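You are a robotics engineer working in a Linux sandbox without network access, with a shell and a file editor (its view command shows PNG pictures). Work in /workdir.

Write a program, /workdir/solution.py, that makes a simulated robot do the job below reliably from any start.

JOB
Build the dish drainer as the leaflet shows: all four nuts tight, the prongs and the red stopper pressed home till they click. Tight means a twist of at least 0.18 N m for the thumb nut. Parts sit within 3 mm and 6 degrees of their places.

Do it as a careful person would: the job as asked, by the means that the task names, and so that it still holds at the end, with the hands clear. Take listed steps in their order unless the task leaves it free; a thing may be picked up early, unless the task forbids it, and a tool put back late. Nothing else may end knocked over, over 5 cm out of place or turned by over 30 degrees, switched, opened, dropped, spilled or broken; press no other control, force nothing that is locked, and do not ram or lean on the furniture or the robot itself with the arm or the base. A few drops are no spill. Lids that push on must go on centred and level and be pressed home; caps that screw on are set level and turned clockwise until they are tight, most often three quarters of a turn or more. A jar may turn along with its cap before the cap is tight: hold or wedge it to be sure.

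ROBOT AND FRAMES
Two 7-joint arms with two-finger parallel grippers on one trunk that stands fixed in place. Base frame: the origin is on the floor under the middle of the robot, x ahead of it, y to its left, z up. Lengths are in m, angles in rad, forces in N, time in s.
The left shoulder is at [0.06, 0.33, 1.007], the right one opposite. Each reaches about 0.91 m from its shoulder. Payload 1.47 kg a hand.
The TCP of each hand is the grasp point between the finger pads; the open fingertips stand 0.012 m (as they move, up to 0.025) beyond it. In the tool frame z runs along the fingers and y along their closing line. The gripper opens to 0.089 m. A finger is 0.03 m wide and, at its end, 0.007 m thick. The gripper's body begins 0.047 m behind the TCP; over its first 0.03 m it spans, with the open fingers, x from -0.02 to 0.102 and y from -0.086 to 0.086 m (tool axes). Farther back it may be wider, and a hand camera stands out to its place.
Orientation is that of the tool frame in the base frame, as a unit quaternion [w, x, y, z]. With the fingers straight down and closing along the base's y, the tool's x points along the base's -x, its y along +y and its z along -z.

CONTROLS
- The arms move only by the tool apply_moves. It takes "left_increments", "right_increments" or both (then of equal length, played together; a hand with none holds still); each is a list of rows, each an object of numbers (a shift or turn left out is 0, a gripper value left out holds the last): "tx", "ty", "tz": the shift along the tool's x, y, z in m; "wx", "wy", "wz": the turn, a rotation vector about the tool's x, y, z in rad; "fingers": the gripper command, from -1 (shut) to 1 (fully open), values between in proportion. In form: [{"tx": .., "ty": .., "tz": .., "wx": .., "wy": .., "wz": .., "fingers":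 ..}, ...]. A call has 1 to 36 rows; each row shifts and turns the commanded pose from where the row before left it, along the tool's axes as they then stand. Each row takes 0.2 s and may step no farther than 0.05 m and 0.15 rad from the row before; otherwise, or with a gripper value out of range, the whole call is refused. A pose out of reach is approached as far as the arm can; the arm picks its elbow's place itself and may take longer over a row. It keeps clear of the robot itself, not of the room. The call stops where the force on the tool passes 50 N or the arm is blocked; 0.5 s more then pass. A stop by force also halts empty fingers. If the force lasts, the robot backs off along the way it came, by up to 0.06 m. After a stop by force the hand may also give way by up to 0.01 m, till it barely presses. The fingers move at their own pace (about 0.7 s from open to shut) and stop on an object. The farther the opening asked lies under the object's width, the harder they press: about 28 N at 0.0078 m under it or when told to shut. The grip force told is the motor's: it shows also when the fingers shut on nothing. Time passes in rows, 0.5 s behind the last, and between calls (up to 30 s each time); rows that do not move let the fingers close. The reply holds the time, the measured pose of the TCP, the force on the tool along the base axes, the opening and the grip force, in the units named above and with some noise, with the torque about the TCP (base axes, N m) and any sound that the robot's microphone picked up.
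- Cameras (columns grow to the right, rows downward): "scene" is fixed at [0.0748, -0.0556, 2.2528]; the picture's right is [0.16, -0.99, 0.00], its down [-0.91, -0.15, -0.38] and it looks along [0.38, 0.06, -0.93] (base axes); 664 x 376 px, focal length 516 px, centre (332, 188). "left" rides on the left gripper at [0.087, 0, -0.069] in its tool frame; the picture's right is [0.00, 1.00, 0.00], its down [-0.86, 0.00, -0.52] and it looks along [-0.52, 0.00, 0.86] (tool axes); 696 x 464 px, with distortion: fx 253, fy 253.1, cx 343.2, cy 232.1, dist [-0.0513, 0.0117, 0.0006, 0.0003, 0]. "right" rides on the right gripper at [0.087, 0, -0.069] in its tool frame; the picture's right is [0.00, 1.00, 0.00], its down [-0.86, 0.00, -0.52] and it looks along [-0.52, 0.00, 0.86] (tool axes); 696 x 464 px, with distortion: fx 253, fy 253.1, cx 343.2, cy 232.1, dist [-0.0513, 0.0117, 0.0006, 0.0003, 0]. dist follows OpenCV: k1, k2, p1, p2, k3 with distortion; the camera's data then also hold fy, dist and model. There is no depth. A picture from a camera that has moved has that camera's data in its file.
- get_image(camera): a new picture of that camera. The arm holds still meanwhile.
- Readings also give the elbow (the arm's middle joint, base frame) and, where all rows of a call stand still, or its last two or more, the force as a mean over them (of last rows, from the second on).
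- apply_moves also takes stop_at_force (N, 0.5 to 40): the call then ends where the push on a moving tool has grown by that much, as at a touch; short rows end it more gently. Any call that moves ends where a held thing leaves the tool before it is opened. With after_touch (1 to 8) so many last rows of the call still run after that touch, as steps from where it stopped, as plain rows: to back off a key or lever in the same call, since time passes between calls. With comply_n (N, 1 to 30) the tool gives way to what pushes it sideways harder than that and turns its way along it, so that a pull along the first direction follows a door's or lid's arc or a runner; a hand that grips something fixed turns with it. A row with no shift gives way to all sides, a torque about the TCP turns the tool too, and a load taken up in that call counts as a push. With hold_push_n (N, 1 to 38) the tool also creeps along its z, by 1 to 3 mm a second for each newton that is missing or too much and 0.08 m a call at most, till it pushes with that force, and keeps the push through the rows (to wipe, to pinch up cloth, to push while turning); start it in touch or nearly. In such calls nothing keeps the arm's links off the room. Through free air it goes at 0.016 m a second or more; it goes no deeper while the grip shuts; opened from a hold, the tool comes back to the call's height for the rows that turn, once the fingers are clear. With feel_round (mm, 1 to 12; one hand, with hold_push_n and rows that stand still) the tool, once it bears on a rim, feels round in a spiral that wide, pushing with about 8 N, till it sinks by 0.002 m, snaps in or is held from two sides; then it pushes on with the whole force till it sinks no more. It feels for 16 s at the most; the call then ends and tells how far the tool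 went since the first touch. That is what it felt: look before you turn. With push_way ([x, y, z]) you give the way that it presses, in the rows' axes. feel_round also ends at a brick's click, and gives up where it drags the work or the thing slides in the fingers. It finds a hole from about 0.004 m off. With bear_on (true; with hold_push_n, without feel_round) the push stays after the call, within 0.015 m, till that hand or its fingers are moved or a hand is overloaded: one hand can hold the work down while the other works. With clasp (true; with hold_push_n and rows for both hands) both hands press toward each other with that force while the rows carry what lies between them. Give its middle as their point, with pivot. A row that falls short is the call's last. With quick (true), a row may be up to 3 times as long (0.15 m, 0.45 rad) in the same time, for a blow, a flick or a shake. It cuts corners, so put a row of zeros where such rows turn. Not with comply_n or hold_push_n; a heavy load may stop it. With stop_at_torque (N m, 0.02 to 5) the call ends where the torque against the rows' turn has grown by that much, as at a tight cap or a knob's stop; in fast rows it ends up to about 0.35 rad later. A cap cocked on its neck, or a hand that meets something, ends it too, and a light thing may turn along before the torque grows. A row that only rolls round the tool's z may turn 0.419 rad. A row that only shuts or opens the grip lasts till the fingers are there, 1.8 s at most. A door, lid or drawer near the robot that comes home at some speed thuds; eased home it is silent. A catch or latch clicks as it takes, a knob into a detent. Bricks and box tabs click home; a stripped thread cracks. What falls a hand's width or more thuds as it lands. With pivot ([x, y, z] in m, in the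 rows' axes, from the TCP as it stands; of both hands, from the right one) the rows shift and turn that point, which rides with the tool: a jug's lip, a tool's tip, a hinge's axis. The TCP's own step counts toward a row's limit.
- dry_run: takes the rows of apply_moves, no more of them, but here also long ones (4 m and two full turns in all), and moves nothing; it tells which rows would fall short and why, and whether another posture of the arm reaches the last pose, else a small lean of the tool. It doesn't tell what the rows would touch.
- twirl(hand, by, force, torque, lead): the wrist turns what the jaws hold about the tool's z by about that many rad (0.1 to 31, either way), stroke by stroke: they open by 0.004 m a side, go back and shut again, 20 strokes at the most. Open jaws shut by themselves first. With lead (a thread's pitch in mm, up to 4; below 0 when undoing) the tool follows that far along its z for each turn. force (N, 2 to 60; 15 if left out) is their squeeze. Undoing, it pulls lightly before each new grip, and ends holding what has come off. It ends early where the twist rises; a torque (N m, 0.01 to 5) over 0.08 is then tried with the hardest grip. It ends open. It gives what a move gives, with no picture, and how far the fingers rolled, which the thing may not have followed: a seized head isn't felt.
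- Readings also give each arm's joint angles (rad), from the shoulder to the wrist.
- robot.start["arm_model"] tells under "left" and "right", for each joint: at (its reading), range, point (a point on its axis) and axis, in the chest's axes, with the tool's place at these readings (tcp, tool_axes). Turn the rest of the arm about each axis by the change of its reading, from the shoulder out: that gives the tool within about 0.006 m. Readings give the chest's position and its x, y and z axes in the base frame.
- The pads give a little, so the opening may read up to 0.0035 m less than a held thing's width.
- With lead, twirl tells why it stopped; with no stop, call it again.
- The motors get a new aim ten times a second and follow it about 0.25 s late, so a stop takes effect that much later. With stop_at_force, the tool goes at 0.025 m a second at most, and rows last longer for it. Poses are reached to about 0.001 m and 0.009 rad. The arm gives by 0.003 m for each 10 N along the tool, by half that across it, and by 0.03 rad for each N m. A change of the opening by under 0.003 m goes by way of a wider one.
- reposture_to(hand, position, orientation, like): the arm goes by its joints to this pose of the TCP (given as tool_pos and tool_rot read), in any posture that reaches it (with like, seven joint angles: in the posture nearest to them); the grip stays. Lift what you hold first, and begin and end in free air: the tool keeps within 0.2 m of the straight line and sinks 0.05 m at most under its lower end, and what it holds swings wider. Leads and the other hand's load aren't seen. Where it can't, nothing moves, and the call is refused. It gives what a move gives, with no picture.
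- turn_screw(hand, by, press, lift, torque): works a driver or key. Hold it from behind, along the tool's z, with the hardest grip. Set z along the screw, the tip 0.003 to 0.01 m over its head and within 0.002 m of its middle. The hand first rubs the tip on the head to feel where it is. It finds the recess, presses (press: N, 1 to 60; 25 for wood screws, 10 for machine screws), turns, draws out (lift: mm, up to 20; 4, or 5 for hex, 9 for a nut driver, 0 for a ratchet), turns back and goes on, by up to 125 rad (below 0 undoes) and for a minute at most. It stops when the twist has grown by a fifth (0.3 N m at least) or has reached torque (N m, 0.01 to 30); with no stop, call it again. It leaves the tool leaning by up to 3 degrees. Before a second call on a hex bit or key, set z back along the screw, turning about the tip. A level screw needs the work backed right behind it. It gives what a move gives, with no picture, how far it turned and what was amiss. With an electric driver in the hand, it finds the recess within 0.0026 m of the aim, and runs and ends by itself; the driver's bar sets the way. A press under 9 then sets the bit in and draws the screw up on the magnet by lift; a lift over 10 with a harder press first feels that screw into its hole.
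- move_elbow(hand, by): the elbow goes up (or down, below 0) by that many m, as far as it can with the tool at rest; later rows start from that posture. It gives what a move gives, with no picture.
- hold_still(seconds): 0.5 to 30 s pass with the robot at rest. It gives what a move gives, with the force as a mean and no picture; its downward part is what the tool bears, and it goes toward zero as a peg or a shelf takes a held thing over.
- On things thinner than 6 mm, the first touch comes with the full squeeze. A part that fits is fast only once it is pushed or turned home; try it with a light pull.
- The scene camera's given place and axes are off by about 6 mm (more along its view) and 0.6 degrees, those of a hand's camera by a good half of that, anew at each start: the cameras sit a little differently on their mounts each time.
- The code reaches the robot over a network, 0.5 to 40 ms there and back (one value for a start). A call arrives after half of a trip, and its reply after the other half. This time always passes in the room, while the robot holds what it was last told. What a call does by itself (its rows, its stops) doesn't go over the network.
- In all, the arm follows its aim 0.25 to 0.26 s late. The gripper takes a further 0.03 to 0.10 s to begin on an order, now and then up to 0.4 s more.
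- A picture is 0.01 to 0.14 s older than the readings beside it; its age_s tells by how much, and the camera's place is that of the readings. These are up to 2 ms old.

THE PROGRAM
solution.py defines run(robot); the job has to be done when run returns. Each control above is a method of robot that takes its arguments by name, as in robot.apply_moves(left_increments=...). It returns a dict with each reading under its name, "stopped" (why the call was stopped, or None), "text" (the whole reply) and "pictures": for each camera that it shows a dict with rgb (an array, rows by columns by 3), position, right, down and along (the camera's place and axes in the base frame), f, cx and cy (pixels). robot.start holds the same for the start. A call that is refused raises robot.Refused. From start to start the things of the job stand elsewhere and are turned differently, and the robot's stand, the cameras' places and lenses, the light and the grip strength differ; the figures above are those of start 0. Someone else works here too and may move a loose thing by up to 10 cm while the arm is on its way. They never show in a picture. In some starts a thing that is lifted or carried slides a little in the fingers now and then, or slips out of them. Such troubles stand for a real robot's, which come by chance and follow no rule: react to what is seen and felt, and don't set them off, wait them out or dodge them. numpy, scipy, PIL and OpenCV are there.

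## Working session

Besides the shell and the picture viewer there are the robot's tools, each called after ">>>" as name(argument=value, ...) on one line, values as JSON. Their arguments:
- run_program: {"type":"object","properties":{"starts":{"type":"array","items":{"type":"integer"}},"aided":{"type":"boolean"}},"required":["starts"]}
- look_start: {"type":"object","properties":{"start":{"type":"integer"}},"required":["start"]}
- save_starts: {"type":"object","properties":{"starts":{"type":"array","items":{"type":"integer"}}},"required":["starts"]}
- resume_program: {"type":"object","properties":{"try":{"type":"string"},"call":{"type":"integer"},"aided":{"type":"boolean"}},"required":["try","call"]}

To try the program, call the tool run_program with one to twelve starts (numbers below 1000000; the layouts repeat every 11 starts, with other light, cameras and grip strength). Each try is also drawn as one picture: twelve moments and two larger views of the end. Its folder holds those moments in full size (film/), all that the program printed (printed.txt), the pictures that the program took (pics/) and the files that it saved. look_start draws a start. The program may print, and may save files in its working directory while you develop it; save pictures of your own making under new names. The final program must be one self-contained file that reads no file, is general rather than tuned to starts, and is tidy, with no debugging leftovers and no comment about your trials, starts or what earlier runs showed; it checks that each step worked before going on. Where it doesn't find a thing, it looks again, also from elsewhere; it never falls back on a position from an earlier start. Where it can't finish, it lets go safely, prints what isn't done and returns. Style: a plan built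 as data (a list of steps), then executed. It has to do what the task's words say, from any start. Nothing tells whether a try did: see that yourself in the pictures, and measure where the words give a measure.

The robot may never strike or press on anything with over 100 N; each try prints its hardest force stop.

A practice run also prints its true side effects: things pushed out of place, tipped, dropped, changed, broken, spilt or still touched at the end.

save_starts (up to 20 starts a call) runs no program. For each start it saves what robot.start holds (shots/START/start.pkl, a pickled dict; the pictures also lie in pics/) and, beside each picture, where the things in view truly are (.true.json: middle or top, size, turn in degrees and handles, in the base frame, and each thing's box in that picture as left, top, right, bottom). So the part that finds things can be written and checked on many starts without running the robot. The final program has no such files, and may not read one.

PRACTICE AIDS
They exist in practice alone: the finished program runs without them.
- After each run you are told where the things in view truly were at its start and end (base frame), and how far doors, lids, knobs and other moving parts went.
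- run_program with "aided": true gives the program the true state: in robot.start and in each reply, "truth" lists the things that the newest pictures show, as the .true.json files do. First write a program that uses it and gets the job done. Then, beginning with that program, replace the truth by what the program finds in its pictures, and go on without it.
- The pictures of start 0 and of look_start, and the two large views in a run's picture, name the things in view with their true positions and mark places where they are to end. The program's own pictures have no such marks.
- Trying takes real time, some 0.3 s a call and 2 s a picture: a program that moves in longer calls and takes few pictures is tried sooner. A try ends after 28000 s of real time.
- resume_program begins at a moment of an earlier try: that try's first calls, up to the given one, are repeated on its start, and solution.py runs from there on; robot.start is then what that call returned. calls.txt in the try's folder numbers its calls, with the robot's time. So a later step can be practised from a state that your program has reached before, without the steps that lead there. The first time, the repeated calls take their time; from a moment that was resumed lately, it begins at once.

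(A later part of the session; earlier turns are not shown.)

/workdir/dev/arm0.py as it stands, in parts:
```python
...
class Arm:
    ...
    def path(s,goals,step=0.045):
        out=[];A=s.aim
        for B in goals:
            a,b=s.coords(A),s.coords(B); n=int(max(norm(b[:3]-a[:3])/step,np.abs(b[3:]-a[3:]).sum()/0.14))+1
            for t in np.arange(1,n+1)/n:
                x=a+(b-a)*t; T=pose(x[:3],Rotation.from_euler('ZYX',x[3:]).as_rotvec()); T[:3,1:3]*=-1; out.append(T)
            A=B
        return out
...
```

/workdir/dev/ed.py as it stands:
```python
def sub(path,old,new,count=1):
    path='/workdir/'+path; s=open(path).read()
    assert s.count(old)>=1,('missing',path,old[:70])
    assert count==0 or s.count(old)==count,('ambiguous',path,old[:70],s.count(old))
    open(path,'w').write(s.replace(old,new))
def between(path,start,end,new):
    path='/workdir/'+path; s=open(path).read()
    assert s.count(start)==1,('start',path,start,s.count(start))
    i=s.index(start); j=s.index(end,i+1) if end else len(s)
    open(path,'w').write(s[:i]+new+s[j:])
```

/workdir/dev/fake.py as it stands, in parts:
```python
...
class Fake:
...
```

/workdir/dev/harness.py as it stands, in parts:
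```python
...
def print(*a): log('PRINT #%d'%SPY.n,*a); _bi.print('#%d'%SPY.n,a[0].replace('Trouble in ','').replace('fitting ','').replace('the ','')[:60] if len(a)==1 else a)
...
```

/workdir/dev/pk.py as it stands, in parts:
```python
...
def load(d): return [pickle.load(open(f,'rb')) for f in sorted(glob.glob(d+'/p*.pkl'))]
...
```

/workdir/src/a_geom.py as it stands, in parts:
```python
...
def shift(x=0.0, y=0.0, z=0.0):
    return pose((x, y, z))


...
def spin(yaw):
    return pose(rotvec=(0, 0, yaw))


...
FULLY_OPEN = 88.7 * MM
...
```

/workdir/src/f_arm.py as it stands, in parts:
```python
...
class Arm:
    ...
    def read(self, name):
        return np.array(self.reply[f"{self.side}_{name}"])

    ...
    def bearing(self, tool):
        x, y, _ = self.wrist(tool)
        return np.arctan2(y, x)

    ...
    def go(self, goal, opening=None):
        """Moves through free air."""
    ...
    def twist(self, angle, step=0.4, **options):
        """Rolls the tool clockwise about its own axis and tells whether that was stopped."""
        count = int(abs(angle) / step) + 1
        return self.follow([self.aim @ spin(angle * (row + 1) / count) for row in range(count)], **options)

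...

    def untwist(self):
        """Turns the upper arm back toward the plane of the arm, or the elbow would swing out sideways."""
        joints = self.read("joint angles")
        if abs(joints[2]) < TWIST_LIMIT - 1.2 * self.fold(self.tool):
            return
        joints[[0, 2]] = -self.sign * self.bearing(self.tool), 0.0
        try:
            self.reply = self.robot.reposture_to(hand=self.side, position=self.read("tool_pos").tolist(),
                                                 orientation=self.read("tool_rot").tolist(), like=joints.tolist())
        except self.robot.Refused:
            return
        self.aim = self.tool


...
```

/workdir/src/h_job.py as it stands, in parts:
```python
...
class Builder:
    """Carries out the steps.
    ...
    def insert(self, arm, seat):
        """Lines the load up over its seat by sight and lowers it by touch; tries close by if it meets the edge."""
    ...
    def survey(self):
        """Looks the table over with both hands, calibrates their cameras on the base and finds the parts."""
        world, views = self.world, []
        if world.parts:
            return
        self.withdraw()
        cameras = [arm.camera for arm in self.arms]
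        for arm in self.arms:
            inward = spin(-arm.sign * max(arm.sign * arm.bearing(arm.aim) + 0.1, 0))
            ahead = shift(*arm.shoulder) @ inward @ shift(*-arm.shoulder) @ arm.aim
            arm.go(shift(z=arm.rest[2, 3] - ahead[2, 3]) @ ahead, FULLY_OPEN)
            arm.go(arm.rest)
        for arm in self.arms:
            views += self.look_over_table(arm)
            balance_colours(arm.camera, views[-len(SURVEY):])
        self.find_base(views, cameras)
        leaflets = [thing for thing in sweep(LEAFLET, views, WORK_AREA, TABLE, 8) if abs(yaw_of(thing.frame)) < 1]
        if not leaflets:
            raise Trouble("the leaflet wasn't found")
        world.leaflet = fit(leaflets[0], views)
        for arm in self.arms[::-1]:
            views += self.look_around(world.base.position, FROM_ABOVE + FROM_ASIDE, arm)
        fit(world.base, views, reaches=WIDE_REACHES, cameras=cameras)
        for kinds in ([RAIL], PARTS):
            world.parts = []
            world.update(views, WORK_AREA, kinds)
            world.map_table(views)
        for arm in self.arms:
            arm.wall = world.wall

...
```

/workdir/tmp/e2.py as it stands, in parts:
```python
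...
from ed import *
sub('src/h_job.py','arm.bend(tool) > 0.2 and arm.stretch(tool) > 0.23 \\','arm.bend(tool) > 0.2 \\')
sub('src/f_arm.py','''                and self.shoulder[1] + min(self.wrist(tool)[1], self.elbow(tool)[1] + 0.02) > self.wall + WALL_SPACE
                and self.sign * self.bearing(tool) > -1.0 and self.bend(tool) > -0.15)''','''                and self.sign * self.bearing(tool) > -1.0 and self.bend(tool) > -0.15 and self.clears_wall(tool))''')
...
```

```bash
cd /workdir; cat > dev/t22.py <<'E'
import pickle,glob,numpy as np,sys
np.set_printoptions(precision=2,suppress=True,linewidth=220)
for f in sorted(glob.glob('/workdir/shots/*/start.pkl'),key=lambda f:int(f.split('/')[-2])):
    s=pickle.load(open(f,'rb'))
    for side in ('left','right'):
        q=np.array(s[side+'_joint angles'])
        if len(sys.argv)>1 or abs(q[2])>0.5 or abs(q[0])>1.5 or abs(q[4])>0.5: print(f.split('/')[-2],side[0],np.array(s[side+'_tool_pos']),np.array(s[side+'_tool_rot']),q,np.array(s[side+'_elbow']))
E
python dev/t22.py; for r in runs/01[4-9]* runs/020*; do grep -m2 -E "^   #[0-9]+ l" $r/log.txt | head -1 | sed 's/.*t [0-9.]* \[/[/; s/F .* j//' | tr '\n' ' '; grep -m1 -E "^   #[0-9]+ r" $r/log.txt | sed 's/.*t [0-9.]* \[/[/; s/F .* j//' | tr '\n' ' '; echo $r; done 2>/dev/null | awk '{print}' | python -c "
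import sys,re
for l in sys.stdin:
    v=[float(x) for x in re.findall(r'-?\d+\.\d*',l)]
    if len(v)>=14 and (abs(v[4])>0.5 or abs(v[11])>0.5): print(l.rstrip()[:150])
"; cat dev/fake.py
```

```text
3 r [ 0.42 -0.2   1.02] [0. 0. 1. 0.] [ 1.4  -0.55 -0.85  2.2  -0.42  1.35 -2.42] [ 0.08 -0.46  1.28]
7 l [0.43 0.31 1.  ] [0. 0. 1. 0.] [ 0.89 -0.49 -0.72  2.28 -0.33  1.26 -2.8 ] [0.02 0.43 1.28]
8 l [0.39 0.25 1.09] [0. 0. 1. 0.] [ 1.04 -0.6  -0.57  2.13 -0.31  1.53 -2.58] [0.02 0.46 1.27]
11 l [0.62 0.23 0.99] [ 0. -0.  1.  0.] [-0.48  0.47  0.85  1.52 -0.36  1.31 -2.73] [0.22 0.37 1.25]
11 r [ 0.44 -0.16  1.06] [0. 0. 1. 0.] [ 1.5  -0.39 -0.88  1.99 -0.3   1.41 -2.44] [ 0.09 -0.41  1.29]
12 r [ 0.32 -0.64  1.04] [0. 0. 1. 0.] [-0.22 -0.32 -0.57  2.11 -0.18  1.31  2.42] [ 0.   -0.34  1.3 ]
14 r [ 0.43 -0.17  1.07] [0. 0. 1. 0.] [ 1.47 -0.44 -0.85  1.99 -0.33  1.46 -2.44] [ 0.09 -0.43  1.29]
16 r [ 0.43 -0.16  1.05] [0. 0. 1. 0.] [ 1.49 -0.42 -0.88  2.03 -0.33  1.4  -2.43] [ 0.09 -0.42  1.29]
18 l [0.46 0.27 1.03] [ 0. -0.  1.  0.] [ 1.43 -0.6  -1.02  2.1  -0.51  1.41 -2.55] [0.09 0.48 1.27]
18 r [ 0.44 -0.14  1.06] [0. 0. 1. 0.] [ 1.46 -0.3  -0.86  1.97 -0.24  1.38 -2.48] [ 0.09 -0.39  1.3 ]
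19 l [0.42 0.19 1.08] [0. 0. 1. 0.] [ 1.   -0.36 -0.52  2.01 -0.18  1.45 -2.61] [0.05 0.39 1.3 ]
23 r [ 0.31 -0.64  1.06] [0. 0. 1. 0.] [-0.29 -0.31 -0.5   2.06 -0.15  1.36  2.4 ] [ 0.01 -0.34  1.3 ]
24 l [0.45 0.28 1.04] [0. 0. 1. 0.] [ 1.07 -0.43 -0.79  2.1  -0.31  1.36 -2.75] [0.05 0.43 1.29]
25 r [ 0.43 -0.18  1.03] [0. 0. 1. 0.] [ 1.43 -0.47 -0.86  2.14 -0.36  1.33 -2.43] [ 0.08 -0.44  1.28]
26 l [0.46 0.27 0.98] [0. 0. 1. 0.] [ 1.46 -0.6  -1.1   2.21 -0.56  1.28 -2.53] [0.09 0.48 1.26]
27 l [0.46 0.3  1.02] [ 0. -0.  1.  0.] [ 1.27 -0.56 -0.96  2.14 -0.46  1.37 -2.66] [0.06 0.47 1.27]
31 r [ 0.42 -0.2   1.05] [0. 0. 1. 0.] [ 1.41 -0.55 -0.83  2.12 -0.4   1.43 -2.42] [ 0.08 -0.46  1.28]
32 r [ 0.57 -0.27  1.01] [0. 0. 1. 0.] [ 2.03 -0.69 -1.53  1.75 -0.69  1.46 -2.54] [ 0.19 -0.47  1.23]
33 r [ 0.44 -0.15  1.06] [0. 0. 1. 0.] [ 1.51 -0.35 -0.9   1.98 -0.28  1.39 -2.45] [ 0.1  -0.4   1.29]
34 r [ 0.42 -0.2   1.05] [0. 0. 1. 0.] [ 1.42 -0.54 -0.84  2.12 -0.4   1.41 -2.42] [ 0.08 -0.45  1.27]
35 l [0.42 0.2  1.06] [0. 0. 1. 0.] [ 1.25 -0.46 -0.71  2.08 -0.3   1.42 -2.51] [0.06 0.43 1.29]
36 r [ 0.44 -0.15  1.05] [0. 0. 1. 0.] [ 1.51 -0.38 -0.91  2.02 -0.3   1.36 -2.44] [ 0.1  -0.41  1.29]
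38 r [ 0.63 -0.22  0.99] [0. 0. 1. 0.] [-0.46  0.51  0.86  1.49 -0.39  1.32 -2.71] [ 0.23 -0.37  1.25]
41 l [0.4  0.24 1.08] [ 0. -0.  1.  0.] [ 1.34 -0.69 -0.75  2.12 -0.45  1.57 -2.42] [0.06 0.49 1.26]
46 l [0.38 0.27 1.08] [0. 0. 1. 0.] [ 1.12 -0.71 -0.63  2.19 -0.39  1.56 -2.52] [0.02 0.49 1.25]
47 r [ 0.42 -0.19  1.07] [0. 0. 1. 0.] [ 1.44 -0.5  -0.83  2.04 -0.36  1.46 -2.43] [ 0.09 -0.44  1.28]
48 r [ 0.44 -0.15  1.  ] [0. 0. 1. 0.] [ 1.46 -0.32 -0.91  2.14 -0.27  1.22 -2.47] [ 0.09 -0.39  1.3 ]
51 l [0.59 0.3  1.  ] [ 0. -0.  1.  0.] [ 2.1  -0.63 -1.7   1.68 -0.63  1.4  -2.65] [0.2  0.46 1.24]
52 l [0.44 0.26 1.02] [0. 0. 1. 0.] [ 0.99 -0.43 -0.68  2.22 -0.28  1.28 -2.7 ] [0.04 0.42 1.29]
57 r [ 0.44 -0.16  1.07] [0. 0. 1. 0.] [ 1.49 -0.39 -0.88  1.97 -0.3   1.43 -2.44] [ 0.09 -0.41  1.29]
58 r [ 0.4  -0.23  1.06] [0. 0. 1. 0.] [ 1.35 -0.64 -0.78  2.15 -0.44  1.48 -2.42] [ 0.06 -0.48  1.26]
59 l [0.55 0.22 0.99] [ 0. -0.  1.  0.] [ 2.12 -0.58 -1.6   1.81 -0.6   1.35 -2.49] [0.19 0.44 1.25]
60 r [ 0.43 -0.17  1.04] [0. 0. 1. 0.] [ 1.44 -0.43 -0.86  2.09 -0.33  1.36 -2.44] [ 0.09 -0.43  1.29]
61 r [ 0.43 -0.17  1.  ] [0. 0. 1. 0.] [ 1.44 -0.44 -0.89  2.19 -0.36  1.26 -2.44] [ 0.09 -0.43  1.29]
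200 l [0.54 0.36 0.99] [ 0. -0.  1.  0.] [ 1.76 -0.78 -1.43  1.89 -0.77  1.44 -2.63] [0.15 0.52 1.22]
200 r [ 0.44 -0.15  1.05] [0. 0. 1. 0.] [ 1.45 -0.35 -0.87  2.03 -0.27  1.35 -2.46] [ 0.09 -0.4   1.29]
[ 329.4  360.3 1069.3]  [-0.  -0.  -0.  -0.4]    [ 329.3 -359.6 1070.5]  [-2.5  2.7 -0.3  0. ]    runs/014_start136
[ 379.8  369.2 1039.1]  [ 0.  -0.1 -0.1 -0.4]    [ 379.3 -370.3 1039.8]  [-2.5  2.6 -0.3 -0.1]    runs/015_start143
[ 418.8  198.1 1038.3]  [ 1.1 -0.6 -0.2 -2.6]    [ 351.3 -300.7 1041.2]  [-0.3  0.3  0.2  2.1]    runs/017_start154
[ 415.5  204.7 1039.7]  [ 0.9 -0.5 -0.2 -2.6]    [ 581.9 -271.7 1040.6]  [-1.   1.5 -0.6 -2.6]    runs/017_start157
[ 394.3  242.1 1040.3]  [ 1.5 -0.9 -0.6 -2.3]    [ 444.9 -127.6 1040.5]  [ 0.8 -0.3 -0.1 -2.6]    runs/017_start159
[ 420.8  192.7 1039.3]  [ 0.7 -0.3 -0.1 -2.7]    [ 423.6 -188.4 1039.8]  [ 1.4 -0.8 -0.4 -2.4]    runs/017_start160
[ 491.   286.4 1037.9]  [ 1.3 -1.1 -0.3 -2.8]    [ 440.9 -140.4 1040. ]  [ 1.5 -0.9 -0.2 -2.5]    runs/017_start161
[ 394.2  242.6 1039.7]  [ 1.  -0.6 -0.3 -2.6]    [ 382.9  -75.7 1040.6]  [ 0.7 -0.  -0.  -2.5]    runs/017_start162
[ 420.1  196.5 1040.3]  [ 0.7 -0.3 -0.1 -2.7]    [ 437.  -153.4 1040.7]  [ 1.4 -0.9 -0.3 -2.5]    runs/017_start163
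[ 447.6  118.3 1039.7]  [ 0.7 -0.2 -0.  -2.6]    [ 458.7 -289.6 1039.3]  [-0.5  0.6  0.2  2.1]    runs/018_start177
[ 439.4  291.6 1039.9]  [ 1.3 -0.9 -0.5 -2.6]    [ 446.2 -121.3 1041. ]  [ 0.7 -0.2 -0.  -2.6]    runs/018_start178
[ 433.1  163.9 1040.1]  [ 0.7 -0.2 -0.1 -2.7]    [ 493.4 -272.  1040.3]  [ 1.3 -1.  -0.3 -2.8]    runs/018_start179
[ 458.6  273.6 1041.2]  [ 1.  -0.7 -0.3 -2.8]    [ 352.2 -300.9 1039.9]  [-0.4  0.4  0.2  2.2]    runs/018_start180
[ 533.5  282.1 1040.2]  [ 1.9 -1.4 -0.7 -2.6]    [ 560.1 -231.3 1040.6]  [-1.   1.6 -0.6 -2.5]    runs/018_start181
[ 402.6  280.3 1039.4]  [ 1.4 -0.9 -0.6 -2.4]    [ 380.2  -97.4 1040.9]  [ 0.8 -0.2 -0.1 -2.5]    runs/018_start183
[ 576.   276.2 1040.1]  [ 2.1 -1.7 -0.5 -2.7]    [ 351.1 -299.  1039.4]  [-0.4  0.3  0.2  2.2]    runs/018_start185
[ 463.9  265.  1039.8]  [ 1.5 -1.  -0.5 -2.6]    [ 438.9 -147.  1039.8]  [ 1.5 -0.9 -0.3 -2.4]    runs/018_start186
[ 533.3  199.5 1040.2]  [ 2.1 -1.5 -0.5 -2.5]    [ 456.7 -289.6 1039.6]  [-0.1  0.1  0.   2.3]    runs/018_start187
[ 447.2  278.  1040.1]  [ 1.2 -0.9 -0.4 -2.6]    [ 446.9 -118.  1040.7]  [ 0.6 -0.1 -0.  -2.6]    runs/019_start189
[ 371.3  119.4 1038.7]  [ 1.1 -0.4 -0.1 -2.4]    [ 471.2 -244.1 1040.3]  [ 1.3 -0.9 -0.3 -2.7]    runs/019_start190
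[ 456.7  276.2 1039.9]  [ 1.2 -0.9 -0.3 -2.7]    [ 351.4 -299.7 1041.9]  [-0.4  0.4  0.2  2.2]    runs/019_start191
[ 406.2  222.3 1040.9]  [ 1.4 -0.8 -0.5 -2.4]    [ 451.  -100.  1041.3]  [ 0.5  0.   0.  -2.6]    runs/019_start192
[ 433.1  163.1 1039.7]  [ 0.7 -0.2 -0.1 -2.7]    [ 443.6 -229.9 1040.4]  [ 1.7 -1.  -0.6 -2.3]    runs/019_start193
[ 411.8  210.5 1040.9]  [ 1.4 -0.9 -0.5 -2.4]    [ 453.   -94.2 1040. ]  [ 0.5  0.   0.  -2.6]    runs/019_start194
[ 407.8  216.4 1040.4]  [ 0.6 -0.3 -0.1 -2.7]    [ 437.2 -150.9 1040. ]  [ 1.4 -0.9 -0.3 -2.5]    runs/019_start195
[ 455.9  245.  1038.8]  [ 1.4 -0.9 -0.4 -2.6]    [ 352.7 -297.6 1039.5]  [-0.4  0.3  0.2  2.2]    runs/019_start196
[ 411.9  210.5 1041.1]  [ 1.4 -0.9 -0.5 -2.4]    [ 452.9  -94.3 1039.6]  [ 0.5  0.   0.  -2.6]    runs/020_start194
[ 407.8  216.4 1040.4]  [ 0.6 -0.3 -0.1 -2.7]    [ 437.3 -150.9 1040. ]  [ 1.5 -0.9 -0.3 -2.5]    runs/020_start195
[ 437.9  149.5 1040.2]  [ 0.7 -0.2 -0.  -2.7]    [ 417.6 -199.8 1039.3]  [ 1.4 -0.8 -0.4 -2.4]    runs/020_start201
[ 465.1  260.6 1040.2]  [ 1.5 -1.  -0.5 -2.5]    [ 353.7 -299.9 1039.1]  [-0.4  0.4  0.2  2.2]    runs/020_start202
[ 410.   213.3 1040. ]  [ 0.6 -0.3 -0.1 -2.7]    [ 431.8 -164.4 1040.4]  [ 1.4 -0.9 -0.3 -2.4]    runs/020_start207
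from env import *
class Fake:
    class Refused(Exception): pass
    def __init__(s,st):
        s.start=S=pickle.load(open(f'/workdir/shots/{st}/start.pkl','rb')); s.q={h:np.array(S[h+'_joint angles']) for h in('left','right')}; s.rec=[]; s.tag=''; s.dev=[]
        s.aim={h:s.fk(h,s.q[h])[2] for h in s.q}; s.start=dict(S,**s.reply())
    def fk(s,h,q):
        M=s.start['arm_model'][h]; c=s.start['chest position']; P=np.add(M['point'],c); T0=np.eye(4); T0[:3,:3]=Rotation.from_matrix(np.array(M['tool_axes']).T).as_matrix(); T0[:3,3]=np.add(M['tcp'],c)
        T=np.eye(4); pts=[];ax=[]
        for p,a,d in zip(P,unit(np.array(M['axis'])),q-np.array(M['at'])):
            R=pose(p,a*d); R[:3,3]-=R[:3,:3]@p; T=T@R; pts.append(T[:3,:3]@p+T[:3,3]); ax.append(T[:3,:3]@a)
        return np.array(pts),np.array(ax),T@T0
    def ik(s,h,q,goal,n=3,like=None):
        for _ in range(n):
            pts,ax,T=s.fk(h,q); J=np.c_[np.cross(ax,T[:3,3]-pts),ax].T; Ji=np.linalg.pinv(J)
            q=q+Ji@difference(goal,T)+(0 if like is None else 0.3*(np.eye(7)-Ji@J)@(like-q))
        return q
    def reply(s):
        r=dict(stopped=None,text='')
        for h in s.q: r.update({h+'_tool_pos':s.aim[h][:3,3],h+'_tool_rot':np.roll(Rotation.from_matrix(s.aim[h][:3,:3]).as_quat(),1),h+'_width':0.04,h+'_joint angles':s.q[h].copy()})
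        return r
    def apply_moves(s,**k):
        h='left' if 'left_increments' in k else 'right'
        for row in k[h+'_increments']:
            v=[row.get(a,0) for a in('tx','ty','tz','wx','wy','wz')]; s.aim[h]=s.aim[h]@pose(v[:3],v[3:]); s.q[h]=s.ik(h,s.q[h],s.aim[h])
            s.rec.append((h,s.tag,s.q[h],s.fk(h,s.q[h])[0],s.aim[h][:3,3]))
        return s.reply()
    def reposture_to(s,hand,position,orientation,like):
        q0=s.q[hand]; s.q[hand]=s.ik(hand,s.ik(hand,q0,s.aim[hand],15,np.array(like)),s.aim[hand]); s.dev.append(norm(s.fk(hand,(q0+s.q[hand])/2)[2][:3,3]-s.aim[hand][:3,3])); return s.reply()

def simbuilder(run):
    st=int(run.split('start')[1])%11; R=Fake(st); B=Builder(R); B.world=W=world(run,0); W.base.match=1; B.gather=W.loose
    for t in W.parts:
        if t.kind in (STOPPER,NUT) and not (st==6 and t.kind is STOPPER): t.frame=upright((*t.middle[:2],W.floor_at(t.middle)))
    Arm.look=lambda s:None
    for arm in B.arms:
        inward = spin(-arm.sign * max(arm.sign * arm.bearing(arm.aim) + 0.1, 0))
        ahead = shift(*arm.shoulder) @ inward @ shift(*-arm.shoulder) @ arm.aim
        arm.go(shift(z=arm.rest[2, 3] - ahead[2, 3]) @ ahead); arm.go(arm.rest); arm.untwist(); arm.wall=W.wall
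    B.out=[]
    def visit(a,tool): B.travel(a,tool); a.go(tool); B.rise(a)
    def pick(c):
        R.tag=c.thing.kind.name; visit(c.arm,c.thing.frame@c.grip); B.load=c.thing; B.hold=inverse(c.grip); l=10*np.arcsin((c.target@c.grip)[2,0])
        B.out.append('%s%s%.0f'%(c.thing.kind.name[0],c.arm.side[0].upper(),c.cost)+('/%.0f'%l if abs(l)>.1 else ''))
    def down(a,p,aside=True):
        visit(a,p@inverse(B.hold)); B.load.frame=shift(z=-.004*aside)@p; B.load=None
        if aside: B.out.append('>%d,%d'%tuple(p[:2,3]*100))
    B.pick_up=pick; B.set_down=down; B.visit=visit
    return R,B
def report(R,B):
    W=B.world; rr=[r for r in R.rec if r[0]=='right']; w=min(rr,key=lambda r:r[3][3:,1].min()); Q=np.abs([r[2] for r in R.rec])
    near=.002*W.table.any(0).argmax()
    def gap(r,n=99):
        P=np.vstack([np.linspace(a,b,8) for a,b in zip(r[3][3:],np.vstack([r[3][4:],r[4]]))]); return norm(P-np.c_[np.clip(P[:,0],near-.4,near+.08),0*P[:,0]+W.wall+.07,np.minimum(P[:,2],1.21)])[:n].min()
    g=min(rr[12:],key=gap)
    g0=g; g=min(rr[12:],key=lambda r:gap(r,1))
    B.worst=(W.wall,near,(g[3][3]*1000).round(),(g[3][4]*1000).round(),(g[3][6]*1000).round(),(g[4]*1000).round(),g[2].round(1))
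    return 'gap %.2f %s wrist %.2f'%(gap(g,1),g[1],gap(g0)),'qmax',Q.max(0)[[0,2,4,6]].round(1),'j6 %.2f'%Q[:,5].min()
```

```bash
cd /workdir; python - <<'E'
import sys; sys.path.insert(0,'dev')
from ed import *
sub('src/h_job.py','''        for arm in self.arms:
            inward = spin(-arm.sign * max(arm.sign * arm.bearing(arm.aim) + 0.1, 0))
            ahead = shift(*arm.shoulder) @ inward @ shift(*-arm.shoulder) @ arm.aim
            arm.go(shift(z=arm.rest[2, 3] - ahead[2, 3]) @ ahead, FULLY_OPEN)
            arm.go(arm.rest)
''','''        for arm in self.arms:
            arm.unwind()
''')
sub('src/f_arm.py','''    def untwist(self):''','''    def unwind(self):
        """Swings the hand in from the side, rolls it away from its last joint's end and brings it to rest."""
        inward = spin(-self.sign * max(self.sign * self.bearing(self.aim) + 0.1, 0))
        ahead = shift(*self.shoulder) @ inward @ shift(*-self.shoulder) @ self.aim
        self.go(shift(z=self.rest[2, 3] - ahead[2, 3]) @ ahead, FULLY_OPEN)
        self.twist(0.3 * self.sign * self.read("joint angles")[6], 0.14)
        self.go(self.rest)

    def untwist(self):''')
sub('dev/fake.py','''        inward = spin(-arm.sign * max(arm.sign * arm.bearing(arm.aim) + 0.1, 0))
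        ahead = shift(*arm.shoulder) @ inward @ shift(*-arm.shoulder) @ arm.aim
        arm.go(shift(z=arm.rest[2, 3] - ahead[2, 3]) @ ahead); arm.go(arm.rest); arm.untwist()''','''        arm.unwind(); arm.untwist()''')
E
cat > dev/t23.py <<'E'
from fake import *
import glob
np.set_printoptions(precision=1,suppress=True,linewidth=220)
rows=[]
for st in sorted(int(f.split('/')[-2]) for f in glob.glob('/workdir/shots/*/start.pkl')):
    R=Fake(st); B=Builder(R)
    for arm in B.arms:
        R.rec=[]; q0=R.q[arm.side].copy(); arm.unwind(); Q=np.array([r[2] for r in R.rec]); q1=R.q[arm.side].copy(); arm.untwist()
        E=max(abs(r[3][3][1]) for r in R.rec)
        rows.append((np.abs(Q).max(0)[[0,2]].max(),st,arm.side[0],q0,np.abs(Q).max(0),q1,R.q[arm.side],round(E,2),np.round(R.dev[-1:],3).tolist()))
for r in sorted(rows,key=lambda r:-r[0])[:14]: print(*r[1:])
print(max(r[4][6] for r in rows), R.start['arm_model']['left']['range'])
E
cd dev; python t23.py; cd ..; head -12 runs/018_start181/log.txt | cut -c1-200; head -12 runs/018_start185/log.txt | cut -c1-200
```

```text
51 l [ 2.1 -0.6 -1.7  1.7 -0.6  1.4 -2.7] [2.2 0.8 2.1 2.1 0.6 1.6 2.7] [ 1.6  0.8 -2.1  2.1  0.6  1.6 -0.7] [ 1.3  1.1 -2.2  2.1  0.9  1.8 -0.9] 0.45 [0.005]
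59 l [ 2.1 -0.6 -1.6  1.8 -0.6  1.4 -2.5] [2.1 0.6 1.7 2.1 0.6 1.5 2.5] [ 0.8 -0.5 -0.8  2.1 -0.4  1.4  0.2] [-0.1 -0.3 -0.1  2.2 -0.   1.3 -0.1] 0.44 [0.017]
32 r [ 2.  -0.7 -1.5  1.7 -0.7  1.5 -2.5] [2.  0.7 1.6 2.1 0.7 1.5 2.6] [ 0.8 -0.5 -0.8  2.1 -0.4  1.4  0.2] [-0.  -0.3 -0.1  2.2 -0.   1.3 -0.1] 0.47 [0.017]
200 l [ 1.8 -0.8 -1.4  1.9 -0.8  1.4 -2.6] [1.9 0.8 1.5 2.1 0.7 1.5 2.7] [ 0.8 -0.5 -0.8  2.1 -0.4  1.4  0.2] [-0.1 -0.3 -0.1  2.2 -0.   1.3 -0.1] 0.51 [0.017]
33 r [ 1.5 -0.4 -0.9  2.  -0.3  1.4 -2.4] [1.5 0.5 0.9 2.2 0.3 1.4 2.4] [ 0.7 -0.4 -0.7  2.1 -0.3  1.3  0.1] [-0.1 -0.3 -0.1  2.2 -0.   1.3 -0.1] 0.42 [0.01]
36 r [ 1.5 -0.4 -0.9  2.  -0.3  1.4 -2.4] [1.5 0.5 0.9 2.2 0.3 1.4 2.4] [ 0.7 -0.4 -0.7  2.1 -0.3  1.3  0.1] [-0.1 -0.3 -0.1  2.2 -0.   1.3 -0.1] 0.42 [0.01]
11 r [ 1.5 -0.4 -0.9  2.  -0.3  1.4 -2.4] [1.5 0.5 0.9 2.2 0.3 1.4 2.4] [ 0.6 -0.4 -0.7  2.1 -0.3  1.3  0.1] [-0.1 -0.3 -0.1  2.2 -0.   1.3 -0.1] 0.42 [0.01]
57 r [ 1.5 -0.4 -0.9  2.  -0.3  1.4 -2.4] [1.5 0.5 0.9 2.2 0.3 1.4 2.4] [ 0.6 -0.4 -0.7  2.1 -0.3  1.3  0.1] [-0.1 -0.3 -0.1  2.2 -0.   1.3 -0.1] 0.42 [0.01]
16 r [ 1.5 -0.4 -0.9  2.  -0.3  1.4 -2.4] [1.5 0.5 0.9 2.2 0.3 1.4 2.4] [ 0.6 -0.4 -0.7  2.1 -0.3  1.3  0.1] [-0.1 -0.3 -0.1  2.2 -0.   1.3 -0.1] 0.42 [0.01]
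14 r [ 1.5 -0.4 -0.9  2.  -0.3  1.5 -2.4] [1.5 0.5 0.9 2.2 0.3 1.4 2.4] [ 0.6 -0.4 -0.6  2.1 -0.3  1.3  0.1] [-0.1 -0.3 -0.1  2.2 -0.   1.3 -0.1] 0.43 [0.009]
48 r [ 1.5 -0.3 -0.9  2.1 -0.3  1.2 -2.5] [1.5 0.4 0.9 2.2 0.3 1.3 2.5] [ 0.6 -0.4 -0.7  2.1 -0.3  1.3  0.1] [-0.1 -0.3 -0.1  2.2 -0.   1.3 -0.1] 0.42 [0.009]
18 r [ 1.5 -0.3 -0.9  2.  -0.2  1.4 -2.5] [1.5 0.4 0.9 2.2 0.3 1.3 2.5] [ 0.6 -0.4 -0.7  2.1 -0.3  1.3  0.1] [-0.1 -0.3 -0.1  2.2 -0.   1.3 -0.1] 0.42 [0.01]
200 r [ 1.5 -0.4 -0.9  2.  -0.3  1.4 -2.5] [1.5 0.4 0.9 2.2 0.3 1.3 2.5] [ 0.6 -0.4 -0.7  2.1 -0.3  1.3  0.1] [-0.1 -0.3 -0.1  2.2 -0.   1.3 -0.1] 0.42 [0.009]
26 l [ 1.5 -0.6 -1.1  2.2 -0.6  1.3 -2.5] [1.4 0.6 1.1 2.1 0.5 1.4 2.5] [ 0.6 -0.4 -0.7  2.1 -0.3  1.3  0.1] [-0.1 -0.3 -0.1  2.2 -0.   1.3 -0.1] 0.48 [0.01]
2.935641366460145 [[-3.05433, 3.05433], [-2.02458, 2.05949], [-3.05433, 3.05433], [-0.05236, 3.15905], [-3.05433, 3.05433], [-1.65806, 3.10669], [-3.05433, 3.05433]]
> recover
   #1 l apply 3 t 1.2 [ 533.5  282.1 1040.2] F [-0.5, -0.3, 0.1] Tz -0.02 w 88.9 0.1 j [ 1.9 -1.4 -0.7 -2.6]   
   #2 l apply 23 t 6.3 [ 380.2  369.6 1039.7] F [-0.4, -0.1, 0.0] Tz -0.01 w 88.9 0.1 j [ 0.7 -0.6 -0.4 -0.1]   
   #3 r apply 2 t 7.2 [ 560.1 -231.3 1040.6] F [-0.7, -0.3, 0.3] Tz 0.0 w 88.7 0.1 j [-1.   1.6 -0.6 -2.5]   
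   #4 r apply 22 t 12.1 [ 378.9 -370.1 1040. ] F [0.3, 0.0, -0.3] Tz 0.0 w 88.7 0.0 j [-2.4  2.5 -0.4 -0. ]   
> look_over_table
   #5 l repos 0 t 13.6 [ 380.4  369.2 1040.1] F [1.7, 0.2, 0.3] Tz -0.01 w 88.9 0.1 j [ 0.1 -0.1 -0.1 -0.4] {'position': [0.3802, 0.3696, 1.0397], 'orientation': [0.002, 0.989, -0.149, -0.001], 'like'
   #6 l apply 6 t 15.3 [ 379.5  359.7 1069.4] F [0.0, 0.0, 0.8] Tz -0.02 w 88.9 0.2 j [-0.  -0.1 -0.  -0.1]   
   #7 pic left
   #8 l apply 4 t 16.6 [ 408.2  356.4 1069.2] F [-0.6, -0.1, -0.4] Tz 0.01 w 88.9 0.1 j [-0.1  0.1 -0.   0.3]   
   #9 l apply 7 t 18.6 [ 463.9  348.5 1069.9] F [-0.2, -0.3, 0.2] Tz -0.02 w 88.9 0.1 j [-0.3  0.4 -0.1  1. ]   
   #10 l repos 0 t 19.7 [ 464.   348.2 1070.2] F [0.0, -0.2, 0.4] Tz 0.0 w 88.9 0.0 j [ 0.1  0.  -0.3  1.1] {'position': [0.4639, 0.3485, 1.0699], 'orientation': [-0.086, 0.89, 0.43, 0.128], 'like': [
> recover
   #1 l apply 2 t 1.0 [ 576.   276.2 1040.1] F [0.6, -0.6, -0.3] Tz -0.03 w 89.0 0.2 j [ 2.1 -1.7 -0.5 -2.7]   
   #2 l apply 22 t 5.9 [ 379.3  370.7 1040.6] F [0.2, 0.6, 0.2] Tz -0.01 w 89.0 0.1 j [ 0.6 -0.6 -0.3 -0.1]   
   #3 r apply 8 t 8.0 [ 351.1 -299.  1039.4] F [-0.4, -0.8, -0.1] Tz -0.02 w 88.8 0.0 j [-0.4  0.3  0.2  2.2]   
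   #4 r apply 20 t 12.5 [ 379.6 -371.  1039.7] F [0.8, 0.1, -0.1] Tz 0.01 w 88.8 0.1 j [ 0.2 -0.2 -0.1 -0.3]   
> look_over_table
   #5 l repos 0 t 13.9 [ 379.3  370.4 1040.8] F [-0.1, -0.1, -0.2] Tz -0.01 w 89.0 0.0 j [ 0.  -0.1 -0.1 -0.4] {'position': [0.3793, 0.3707, 1.0406], 'orientation': [0.001, 0.989, -0.149, 0.001], 'lik
   #6 l apply 6 t 15.6 [ 380.7  360.4 1068.9] F [-0.1, 0.6, -0.3] Tz 0.02 w 89.0 0.0 j [-0.  -0.1 -0.  -0.1]   
   #7 pic left
   #8 l apply 4 t 17.0 [ 408.6  357.1 1069.1] F [0.6, 0.6, -0.2] Tz -0.01 w 89.0 0.0 j [-0.1  0.1 -0.   0.2]   
   #9 l apply 7 t 18.9 [ 463.9  347.3 1069.7] F [-0.2, -0.2, 0.7] Tz 0.03 w 89.0 0.1 j [-0.3  0.4 -0.1  1. ]   
   #10 l repos 0 t 20.0 [ 463.6  347.4 1070. ] F [0.7, 0.5, 0.1] Tz 0.0 w 89.0 0.0 j [ 0.1  0.  -0.3  1.1] {'position': [0.4639, 0.3473, 1.0697], 'orientation': [-0.084, 0.89, 0.428, 0.128], 'like': [
```

```bash
cd /workdir; cat dev/lg.sh; grep -n -E "^> |PRINT|SLIDE" runs/020_start194/log.txt | sed -n 20,60p | cut -c1-160
```

```text
#!/bin/bash
# lg.sh run from to : compact log lines between two calls
awk -v a=$2 -v b=$3 '/^   #/{n=substr($1,2)+0} n>=a&&n<=b' /workdir/runs/$1/log.txt | grep -v ' pic ' | sed -E "s/ apply / /; s/ t [0-9.]+ / /; s/ j \[[^]]*\]//; s/stopped in row ([0-9]+) \([a-z]+ hand\): the force on the tool changed by as much as was asked.*(measured one|short of it|back)[^{]*/r\1 /; s/stopped in row ([0-9]+) \([a-z]+ hand\): the (force|torque) (on the tool changed|grew)[^{]*/r\1 /; s/stopped in row ([0-9]+) \([a-z]+ hand\):/r\1/; s/; the commanded[^{]*//; s/'stop_at_//; s/ +/ /g" | cut -c1-${4:-170}
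436:> pick_up ('nut', 'left', array([675.1, 433.7, 740. ]), 'cost 0.3 lean 0.00')
448:> insert
619:PRINT #464 Trouble in fitting nut 3 of 4: the nut wouldn't go into its place
620:> recover
622:> set_down
635:> look_around
659:> pick_up ('nut', 'left', array([674., 433., 740.]), 'cost 0.3 lean 0.00')
672:> insert
701:> look_around
767:> look_around
771:> pick_up ('nut', 'left', array([211.3, 204. , 740. ]), 'cost 2.0 lean -0.45')
789:> insert
811:> look_around
877:> look_around
881:> pick_up ('hoop', 'right', array([ 469.9, -322.4,  747. ]), 'cost 0.4 lean 0.00')
895:> insert
918:> look_around
922:> pick_up ('hoop', 'right', array([ 469.7, -360.2,  747. ]), 'cost 0.1 lean 0.00')
934:> insert
957:> look_around
961:> pick_up ('hoop', 'right', array([ 469.8, -284.5,  747. ]), 'cost 0.4 lean 0.00')
973:> insert
1037:> look_around
1041:> pick_up ('hoop', 'right', array([ 469.8, -246.4,  747. ]), 'cost 0.4 lean 0.00')
1053:> insert
1076:> look_around
1080:> pick_up ('hoop', 'right', array([ 469.8, -208.4,  747. ]), 'cost 0.4 lean 0.00')
1092:> insert
1124:> look_around
1128:> pick_up ('hoop', 'right', array([ 469.9, -170.7,  747. ]), 'cost 0.1 lean 0.00')
1139:> insert
1161:> look_around
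1165:> look_around
1192:> pick_up ('pink cup', 'right', array([ 352. , -268.7,  744. ]), 'cost 0.4 lean -0.15')
1207:> set_down
1218:> pick_up ('stopper', 'right', array([ 226.7, -234.3,  740. ]), 'cost 7.6 lean -0.45')
1230:> insert
1249:> look_around
1253:> pick_up ('green cup', 'right', array([ 528.8, -442.9,  740. ]), 'cost 0.4 lean 0.15')
1266:> insert
1288:> look_around
```

```bash
cd /workdir; python - <<'E'
import sys; sys.path.insert(0,'dev')
from ed import *
sub('src/f_arm.py','max(self.sign * self.bearing(self.aim) + 0.1, 0))','max(self.sign * self.bearing(self.aim), 0))')
E
cd dev; python t23.py | cut -c1-200 | sed -n '1,5p;$p'; cd ..; dev/lg.sh 020_start194 355 400 | head -70; dev/lg.sh 020_start194 495 530 | head -50
```

```text
51 l [ 2.1 -0.6 -1.7  1.7 -0.6  1.4 -2.7] [2.2 0.7 2.2 2.1 0.6 1.5 2.7] [ 1.7  0.7 -2.2  2.1  0.6  1.5 -0.7] [ 1.4  1.1 -2.1  2.1  0.8  1.7 -0.9] 0.45 [0.007]
59 l [ 2.1 -0.6 -1.6  1.8 -0.6  1.4 -2.5] [2.1 0.6 1.7 2.1 0.6 1.5 2.5] [ 0.8 -0.5 -0.8  2.1 -0.4  1.4  0.2] [-0.1 -0.3 -0.1  2.2 -0.   1.3 -0.1] 0.44 [0.017]
32 r [ 2.  -0.7 -1.5  1.7 -0.7  1.5 -2.5] [2.  0.7 1.6 2.1 0.7 1.5 2.6] [ 0.8 -0.5 -0.8  2.1 -0.4  1.4  0.2] [-0.  -0.3 -0.1  2.2 -0.   1.3 -0.1] 0.47 [0.017]
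200 l [ 1.8 -0.8 -1.4  1.9 -0.8  1.4 -2.6] [1.8 0.8 1.4 2.1 0.7 1.6 2.7] [ 0.8 -0.5 -0.8  2.1 -0.3  1.4  0.2] [-0.1 -0.3 -0.1  2.2 -0.   1.3 -0.1] 0.51 [0.016]
33 r [ 1.5 -0.4 -0.9  2.  -0.3  1.4 -2.4] [1.5 0.5 0.9 2.2 0.3 1.4 2.4] [ 0.7 -0.4 -0.7  2.1 -0.3  1.3  0.1] [-0.1 -0.3 -0.1  2.2 -0.   1.3 -0.1] 0.42 [0.01]
2.935641366460145 [[-3.05433, 3.05433], [-2.02458, 2.05949], [-3.05433, 3.05433], [-0.05236, 3.15905], [-3.05433, 3.05433], [-1.65806, 3.10669], [-3.05433, 3.05433]]
 fit check_load nut m0.95 [-0.5 0.4 -0.1 -0.2 1. 0. ] [415.8 204.9 867.5]
 inhand nut err(tool) [-0.8 0.1 0.5] tilt 0 est 0.3
 fit check_base base m0.96 [ 0.5 -0.1 0. 0. 0. -1.2] [446.1 61.8 740. ]
 #356 l 7 [415.8 208.4 829.3] F [-0.6, -0.6, 0.1] Tz 0.0 w 26.7 27.9 {force': 8} 
 fit check_load nut m0.91 [ 0.1 0.3 -0. -0.2 0.9 0. ] [415.4 207.9 800.6]
 inhand nut err(tool) [-0.6 -1. -0.4] tilt 0 est 0.3
 fit check_base base m0.98 [-0.2 -0.3 0. 0. 0. 1.1] [445.9 61.5 740. ]
 #358 l 1 [416.4 207.5 824.8] F [0.4, -0.4, -0.5] Tz 0.01 w 26.7 28.3 
 #359 l 1 [415.4 207.3 824.4] F [-0.1, 0.2, 0.7] Tz 0.0 w 26.7 27.2 
 #360 l 1 [415.3 207.9 820.2] F [-0.2, 0.0, -0.2] Tz -0.03 w 26.4 27.5 
 #361 l 15 [417.1 207.4 816.3] F [0.7, 0.2, 0.5] Tz 0.0 w 26.4 28.3 {force': 4} STOP r5 
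 #362 l 5 [416.5 206.4 828.8] F [0.1, 0.2, -0.5] Tz 0.01 w 26.4 28.6 {force': 3.5} 
 fit check_load nut m0.95 [ 0.2 -0.2 -0.3 0.1 0.6 -0. ] [416.5 205.9 800.4]
 inhand nut err(tool) [-0.7 -1. 0.3] tilt 0 est 0.4
 fit check_base base m0.96 [ 0.1 0.2 0. 0. 0. -0. ] [446. 61.6 740. ]
 #364 l 1 [416.1 207.9 824.8] F [-0.4, -0.1, -0.3] Tz 0.0 w 26.4 28.0 
 #365 l 1 [416.1 207.8 822.1] F [0.3, 0.0, -0.1] Tz 0.01 w 26.4 27.9 
 #366 l 1 [417. 207.6 821.2] F [0.3, 0.0, -1.0] Tz 0.03 w 26.4 28.1 
 #367 l 16 [416.8 208.6 817. ] F [-0.4, -0.3, 0.3] Tz 0.0 w 26.4 28.3 {force': 4} STOP r5 
 #368 l 4 [415.4 208.2 829. ] F [0.5, -0.5, -0.2] Tz -0.03 w 26.4 27.9 {force': 3.5} 
 fit check_load nut m0.95 [ 0.1 0.2 0.1 -0.1 1.2 -0. ] [415.5 207.8 800.5]
 inhand nut err(tool) [-0.7 -1.1 0.5] tilt 0 est 0.6
 fit check_base base m0.98 [-0.1 -0.1 0. 0. 0. -0.1] [445.9 61.6 740. ]
 #370 l 1 [417.2 208.2 825.7] F [-1.1, -0.5, -1.2] Tz 0.02 w 26.4 28.1 
 #371 l 1 [416.8 208.3 823. ] F [0.6, 0.7, -0.4] Tz 0.0 w 26.4 28.1 
 #372 l 1 [416.8 207.2 819.3] F [0.3, 0.3, 0.2] Tz 0.0 w 26.4 28.1 
 #373 l 15 [416.9 207.2 816. ] F [-0.1, 0.3, 0.6] Tz -0.04 w 26.4 27.8 {force': 4} STOP r4 
 #374 l 5 [416.6 206.3 828.5] F [0.3, 0.1, -0.6] Tz 0.0 w 26.4 27.8 {force': 3.5} 
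 fit check_load nut m0.96 [ 0. -0.2 -0.3 0. 0.5 -0. ] [416.5 205.8 800.3]
 inhand nut err(tool) [-0.8 -1. 0.3] tilt 0 est 0.1
 fit check_base base m0.96 [-0. 0.2 0. 0. 0. -0.1] [445.9 61.8 740. ]
 #376 l 1 [418.1 209.1 825.4] F [0.7, 0.8, 0.3] Tz 0.0 w 26.4 27.8 
 #377 l 1 [416.9 209.3 822.3] F [0.2, -0.3, -0.4] Tz 0.03 w 26.4 28.1 
 #378 l 1 [417.1 208. 820.8] F [0.7, -0.2, 0.2] Tz 0.02 w 26.4 28.1 
 #379 l 16 [416.4 208.1 815.8] F [1.4, -3.3, 0.7] Tz 0.01 w 26.4 27.9 {force': 4} STOP r5 
 #380 l 5 [415.9 209.4 827.9] F [0.0, 0.5, -0.5] Tz 0.01 w 26.4 27.7 {force': 3.5} 
 fit check_load nut m0.95 [ 0.1 -0.1 0. 0. 1.3 -0. ] [415.9 209.1 799.7]
 inhand nut err(tool) [-1.1 -0.7 0.7] tilt 0 est 0.1
 fit check_base base m0.96 [-0.1 -0.1 0. 0. 0. 0. ] [445.8 61.7 740. ]
 #382 l 1 [414.9 208.4 825.1] F [-0.1, 0.4, 0.4] Tz -0.02 w 26.4 28.2 
 #383 l 1 [415.8 208.2 823.5] F [0.1, -1.1, 0.6] Tz 0.01 w 26.4 27.5 
 #384 l 1 [414.3 208.7 820. ] F [-0.4, -0.4, 0.4] Tz 0.03 w 26.4 28.4 
 #385 l 15 [415.1 208.6 816.9] F [2.1, -1.5, -0.2] Tz 0.01 w 26.4 27.8 {force': 4} STOP r4 
 #386 l 4 [414.8 210.2 828. ] F [0.3, 0.4, -0.3] Tz -0.04 w 26.4 27.8 {force': 3.5} 
 fit check_load nut m0.96 [-0.2 0.1 0. -0.1 1.3 0. ] [414.7 209.6 799.8]
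 inhand nut err(tool) [-0.8 -0.2 0.8] tilt 0 est 0.4
 fit check_base base m0.97 [ 0.1 -0.1 0. 0. 0. -0.8] [445.9 61.6 740. ]
 #388 l 1 [414.7 208.6 825.4] F [-0.7, 0.0, 0.0] Tz -0.02 w 26.4 28.0 
 #389 l 1 [413.3 206.6 823. ] F [0.1, 0.1, 0.2] Tz -0.01 w 26.4 27.3 
 #390 l 1 [414.7 207.6 820.9] F [1.1, -1.0, 0.8] Tz 0.01 w 26.4 28.1 
 #391 l 16 [415. 206.8 816.7] F [2.0, 0.4, 0.7] Tz -0.06 w 26.4 28.5 {force': 4} STOP r5 
 #392 l 4 [414.1 207.5 826.8] F [-1.3, 0.0, -0.1] Tz 0.0 w 26.4 27.9 {force': 3.5} 
 fit check_load nut m0.96 [ 0. 0.2 0. -0.1 1.3 0. ] [413.9 206.8 798.6]
 inhand nut err(tool) [-1.1 -0.9 0.6] tilt 0 est 0.3
 fit check_base base m0.96 [-0.2 -0.1 0. 0. 0. 0.8] [445.8 61.5 740. ]
 #394 l 1 [416.3 206.2 824.7] F [0.5, -0.3, -0.5] Tz -0.01 w 26.4 28.0 
 #395 l 1 [415.5 206.8 823.7] F [0.4, 0.9, -0.2] Tz 0.01 w 26.4 27.3 
 #396 l 1 [414.6 205.9 820.7] F [0.4, 0.6, 1.2] Tz -0.02 w 26.4 27.8 
 #397 l 16 [413.5 205.6 817.6] F [0.4, -0.1, 0.1] Tz -0.01 w 26.4 28.4 {force': 4} STOP r4 
 #398 l 4 [413.6 205.8 828.9] F [0.0, -0.2, 0.0] Tz 0.0 w 26.4 27.9 {force': 3.5} 
 fit check_load nut m0.96 [ 0.4 -0.2 -0. -0. 0.8 -0. ] [413.7 205.3 800.7]
 inhand nut err(tool) [-0.9 -0.5 0.7] tilt 1 est 0.2
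 fit check_base base m0.97 [ 0.1 -0. 0. 0. 0. -0.5] [445.9 61.5 740. ]
 #400 l 1 [415.8 206.9 824.4] F [0.5, 0.6, -0.2] Tz 0.0 w 26.4 28.4 
 #495 l 7 [670.8 452.2 975.1] F [-0.3, -0.1, -0.2] Tz 0.01 w 88.8 0.2 
 fit sighted nut m0.82 [-1.1 -0.1 0. 0. 0. 0.1] [674. 433. 740.]
 spot nut [674. 433. 740.] T0 s0.74 m0.82
> pick_up ('nut', 'left', array([674., 433., 740.]), 'cost 0.3 lean 0.00')
 #497 l 2 [671.1 450.1 969. ] F [-0.7, 0.0, -0.6] Tz -0.03 w 46.5 0.1 
 #498 l 7 [673.6 441.1 927.4] F [0.9, -0.4, 0.3] Tz -0.03 w 46.5 0.0 
 #499 l 7 [673.9 432.3 887.6] F [-0.4, 0.0, -0.4] Tz -0.03 w 46.5 0.0 
 fit sighted nut m0.81 [ 0.2 -0.1 0. 0. 0. 0.3] [674.2 432.9 740. ]
 #501 l 11 [673.8 432.6 787.3] F [-0.6, 0.5, -0.7] Tz -0.02 w 46.1 0.1 {force': 8} 
 fit sighted nut m0.91 [ 0.3 -0.2 0. 0. 0. -0.4] [674.6 432.8 740. ]
 #503 l 1 [674.8 432.4 783.9] F [0.8, 0.6, -0.1] Tz -0.02 w 46.5 0.0 
 #504 l 4 [674.8 432.6 768.1] F [0.1, -0.1, -0.4] Tz 0.02 w 46.5 0.2 {force': 5} 
 #505 l 1 [675.5 432.9 768.6] F [0.0, 0.0, -0.6] Tz 0.05 w 25.1 28.2 
 #506 l 11 [675.8 432.1 798.3] F [-1.2, 0.5, -0.3] Tz 0.01 w 25.1 27.9 {force': 3.5} 
> insert
 #507 l 4 [671.6 431.4 894.6] F [0.1, -0.1, -0.4] Tz 0.0 w 25.1 28.2 
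 #508 l 3 [610.3 373.8 894.1] F [0.7, -0.2, -0.2] Tz 0.0 w 25.1 27.5 
 #509 l 7 [413. 208.6 890.8] F [-0.6, 0.3, 0.1] Tz -0.02 w 24.7 28.2 
 fit check_load nut m0.97 [-1.1 0.5 -2.2 -0.1 -3.4 -0. ] [410.8 208.7 864.4]
 inhand nut err(tool) [ 1. -0.6 -1.6] tilt 1 est 0.4
 fit check_base base m0.95 [-0.2 -0.1 0. 0. 0. -1. ] [446.2 61.7 740. ]
 #511 l 7 [416.8 207.7 824.8] F [-0.2, -0.2, 0.2] Tz 0.02 w 24.7 27.5 {force': 8} 
 fit check_load nut m0.96 [ 0.3 0.2 -0.6 0.1 -0.5 -0. ] [415.1 207.5 798.9]
 inhand nut err(tool) [ 0.8 -0.7 -1.1] tilt 1 est 0.2
 fit check_base base m0.96 [-0.8 0.1 0. 0. 0. 0.4] [445.4 61.8 740. ]
 #513 l 1 [417.9 207.6 822.9] F [0.1, 0.4, 0.5] Tz 0.01 w 24.7 27.9 
 #514 l 1 [416.7 206.5 820.8] F [-0.2, -0.4, -0.2] Tz 0.0 w 24.7 28.1 
 #515 l 1 [417.4 208. 818.3] F [-0.3, -0.3, 0.4] Tz -0.01 w 24.7 28.1 
 #516 l 16 [416.9 207.7 812.5] F [-0.8, 0.0, -0.1] Tz 0.03 w 24.7 28.3 {force': 4} STOP r5 
 #517 l 5 [416.9 207.9 824.9] F [0.1, 0.3, -0.2] Tz 0.02 w 24.7 27.6 {force': 3.5} 
 fit check_load nut m0.96 [ 0.7 -0.1 -0.2 0.2 0.2 -0. ] [415.8 207.6 799.2]
 inhand nut err(tool) [ 0.1 -0.4 -0.8] tilt 1 est 0.2
 fit check_base base m0.98 [ 0.7 -0.2 0. 0. 0. -0.4] [446.1 61.6 740. ]
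 #519 l 1 [416.5 207.7 823.3] F [0.1, -0.1, 0.1] Tz 0.0 w 24.7 28.0 
 #520 l 1 [417.5 207.5 820.4] F [0.5, 0.1, 0.9] Tz 0.05 w 24.7 27.8 
 #521 l 1 [416.7 207.7 817.6] F [0.0, -0.4, -0.2] Tz -0.02 w 24.7 27.9 
 #522 l 15 [416.8 207.9 806.6] F [-0.9, -0.2, 0.0] Tz 0.0 w 24.7 27.8 {force': 4} STOP r7 
 #523 l 1 [417.8 209.1 807.2] F [0.6, 0.8, 0.0] Tz -0.02 w 36.0 0.0 
 #524 l 3 [418.3 207. 889.5] F [0.0, -1.0, 0.0] Tz 0.0 w 36.0 0.1 
> look_around
 fit check_base base m0.96 [-0.1 0.8 0. 0. 0. -2. ] [446. 62.4 740. ]
 seated nut True m0.89 [ 0.5 -0. 6.3 0.7 -2.5 -0. ]
 truth [('b nut', [-146, -28, 50], 187, 0)]
 #526 l 6 [417.3 207.8 889.3] F [-0.4, 0.2, -0.7] Tz -0.01 w 36.0 0.2 
 #527 l 7 [416.5 207.5 889.2] F [0.0, -0.8, -0.2] Tz 0.01 w 36.0 0.1 
 #528 l 7 [417. 207.3 889.1] F [-0.3, 0.8, -0.1] Tz -0.02 w 36.0 0.1 
 #529 l repos 0 [417. 207.5 889.2] F [-0.4, 0.3, 0.4] Tz -0.01 w 36.0 0.0 {'position': [0.417, 0.2073, 0.8891], 'orientation': [0.0, 0.527, 0.85, 0.003], 'like': [0.33547
 fit check_base base m0.84 [ 0.1 -0.3 0. 0. 0. 1.1] [446.1 62.1 740. ]
```

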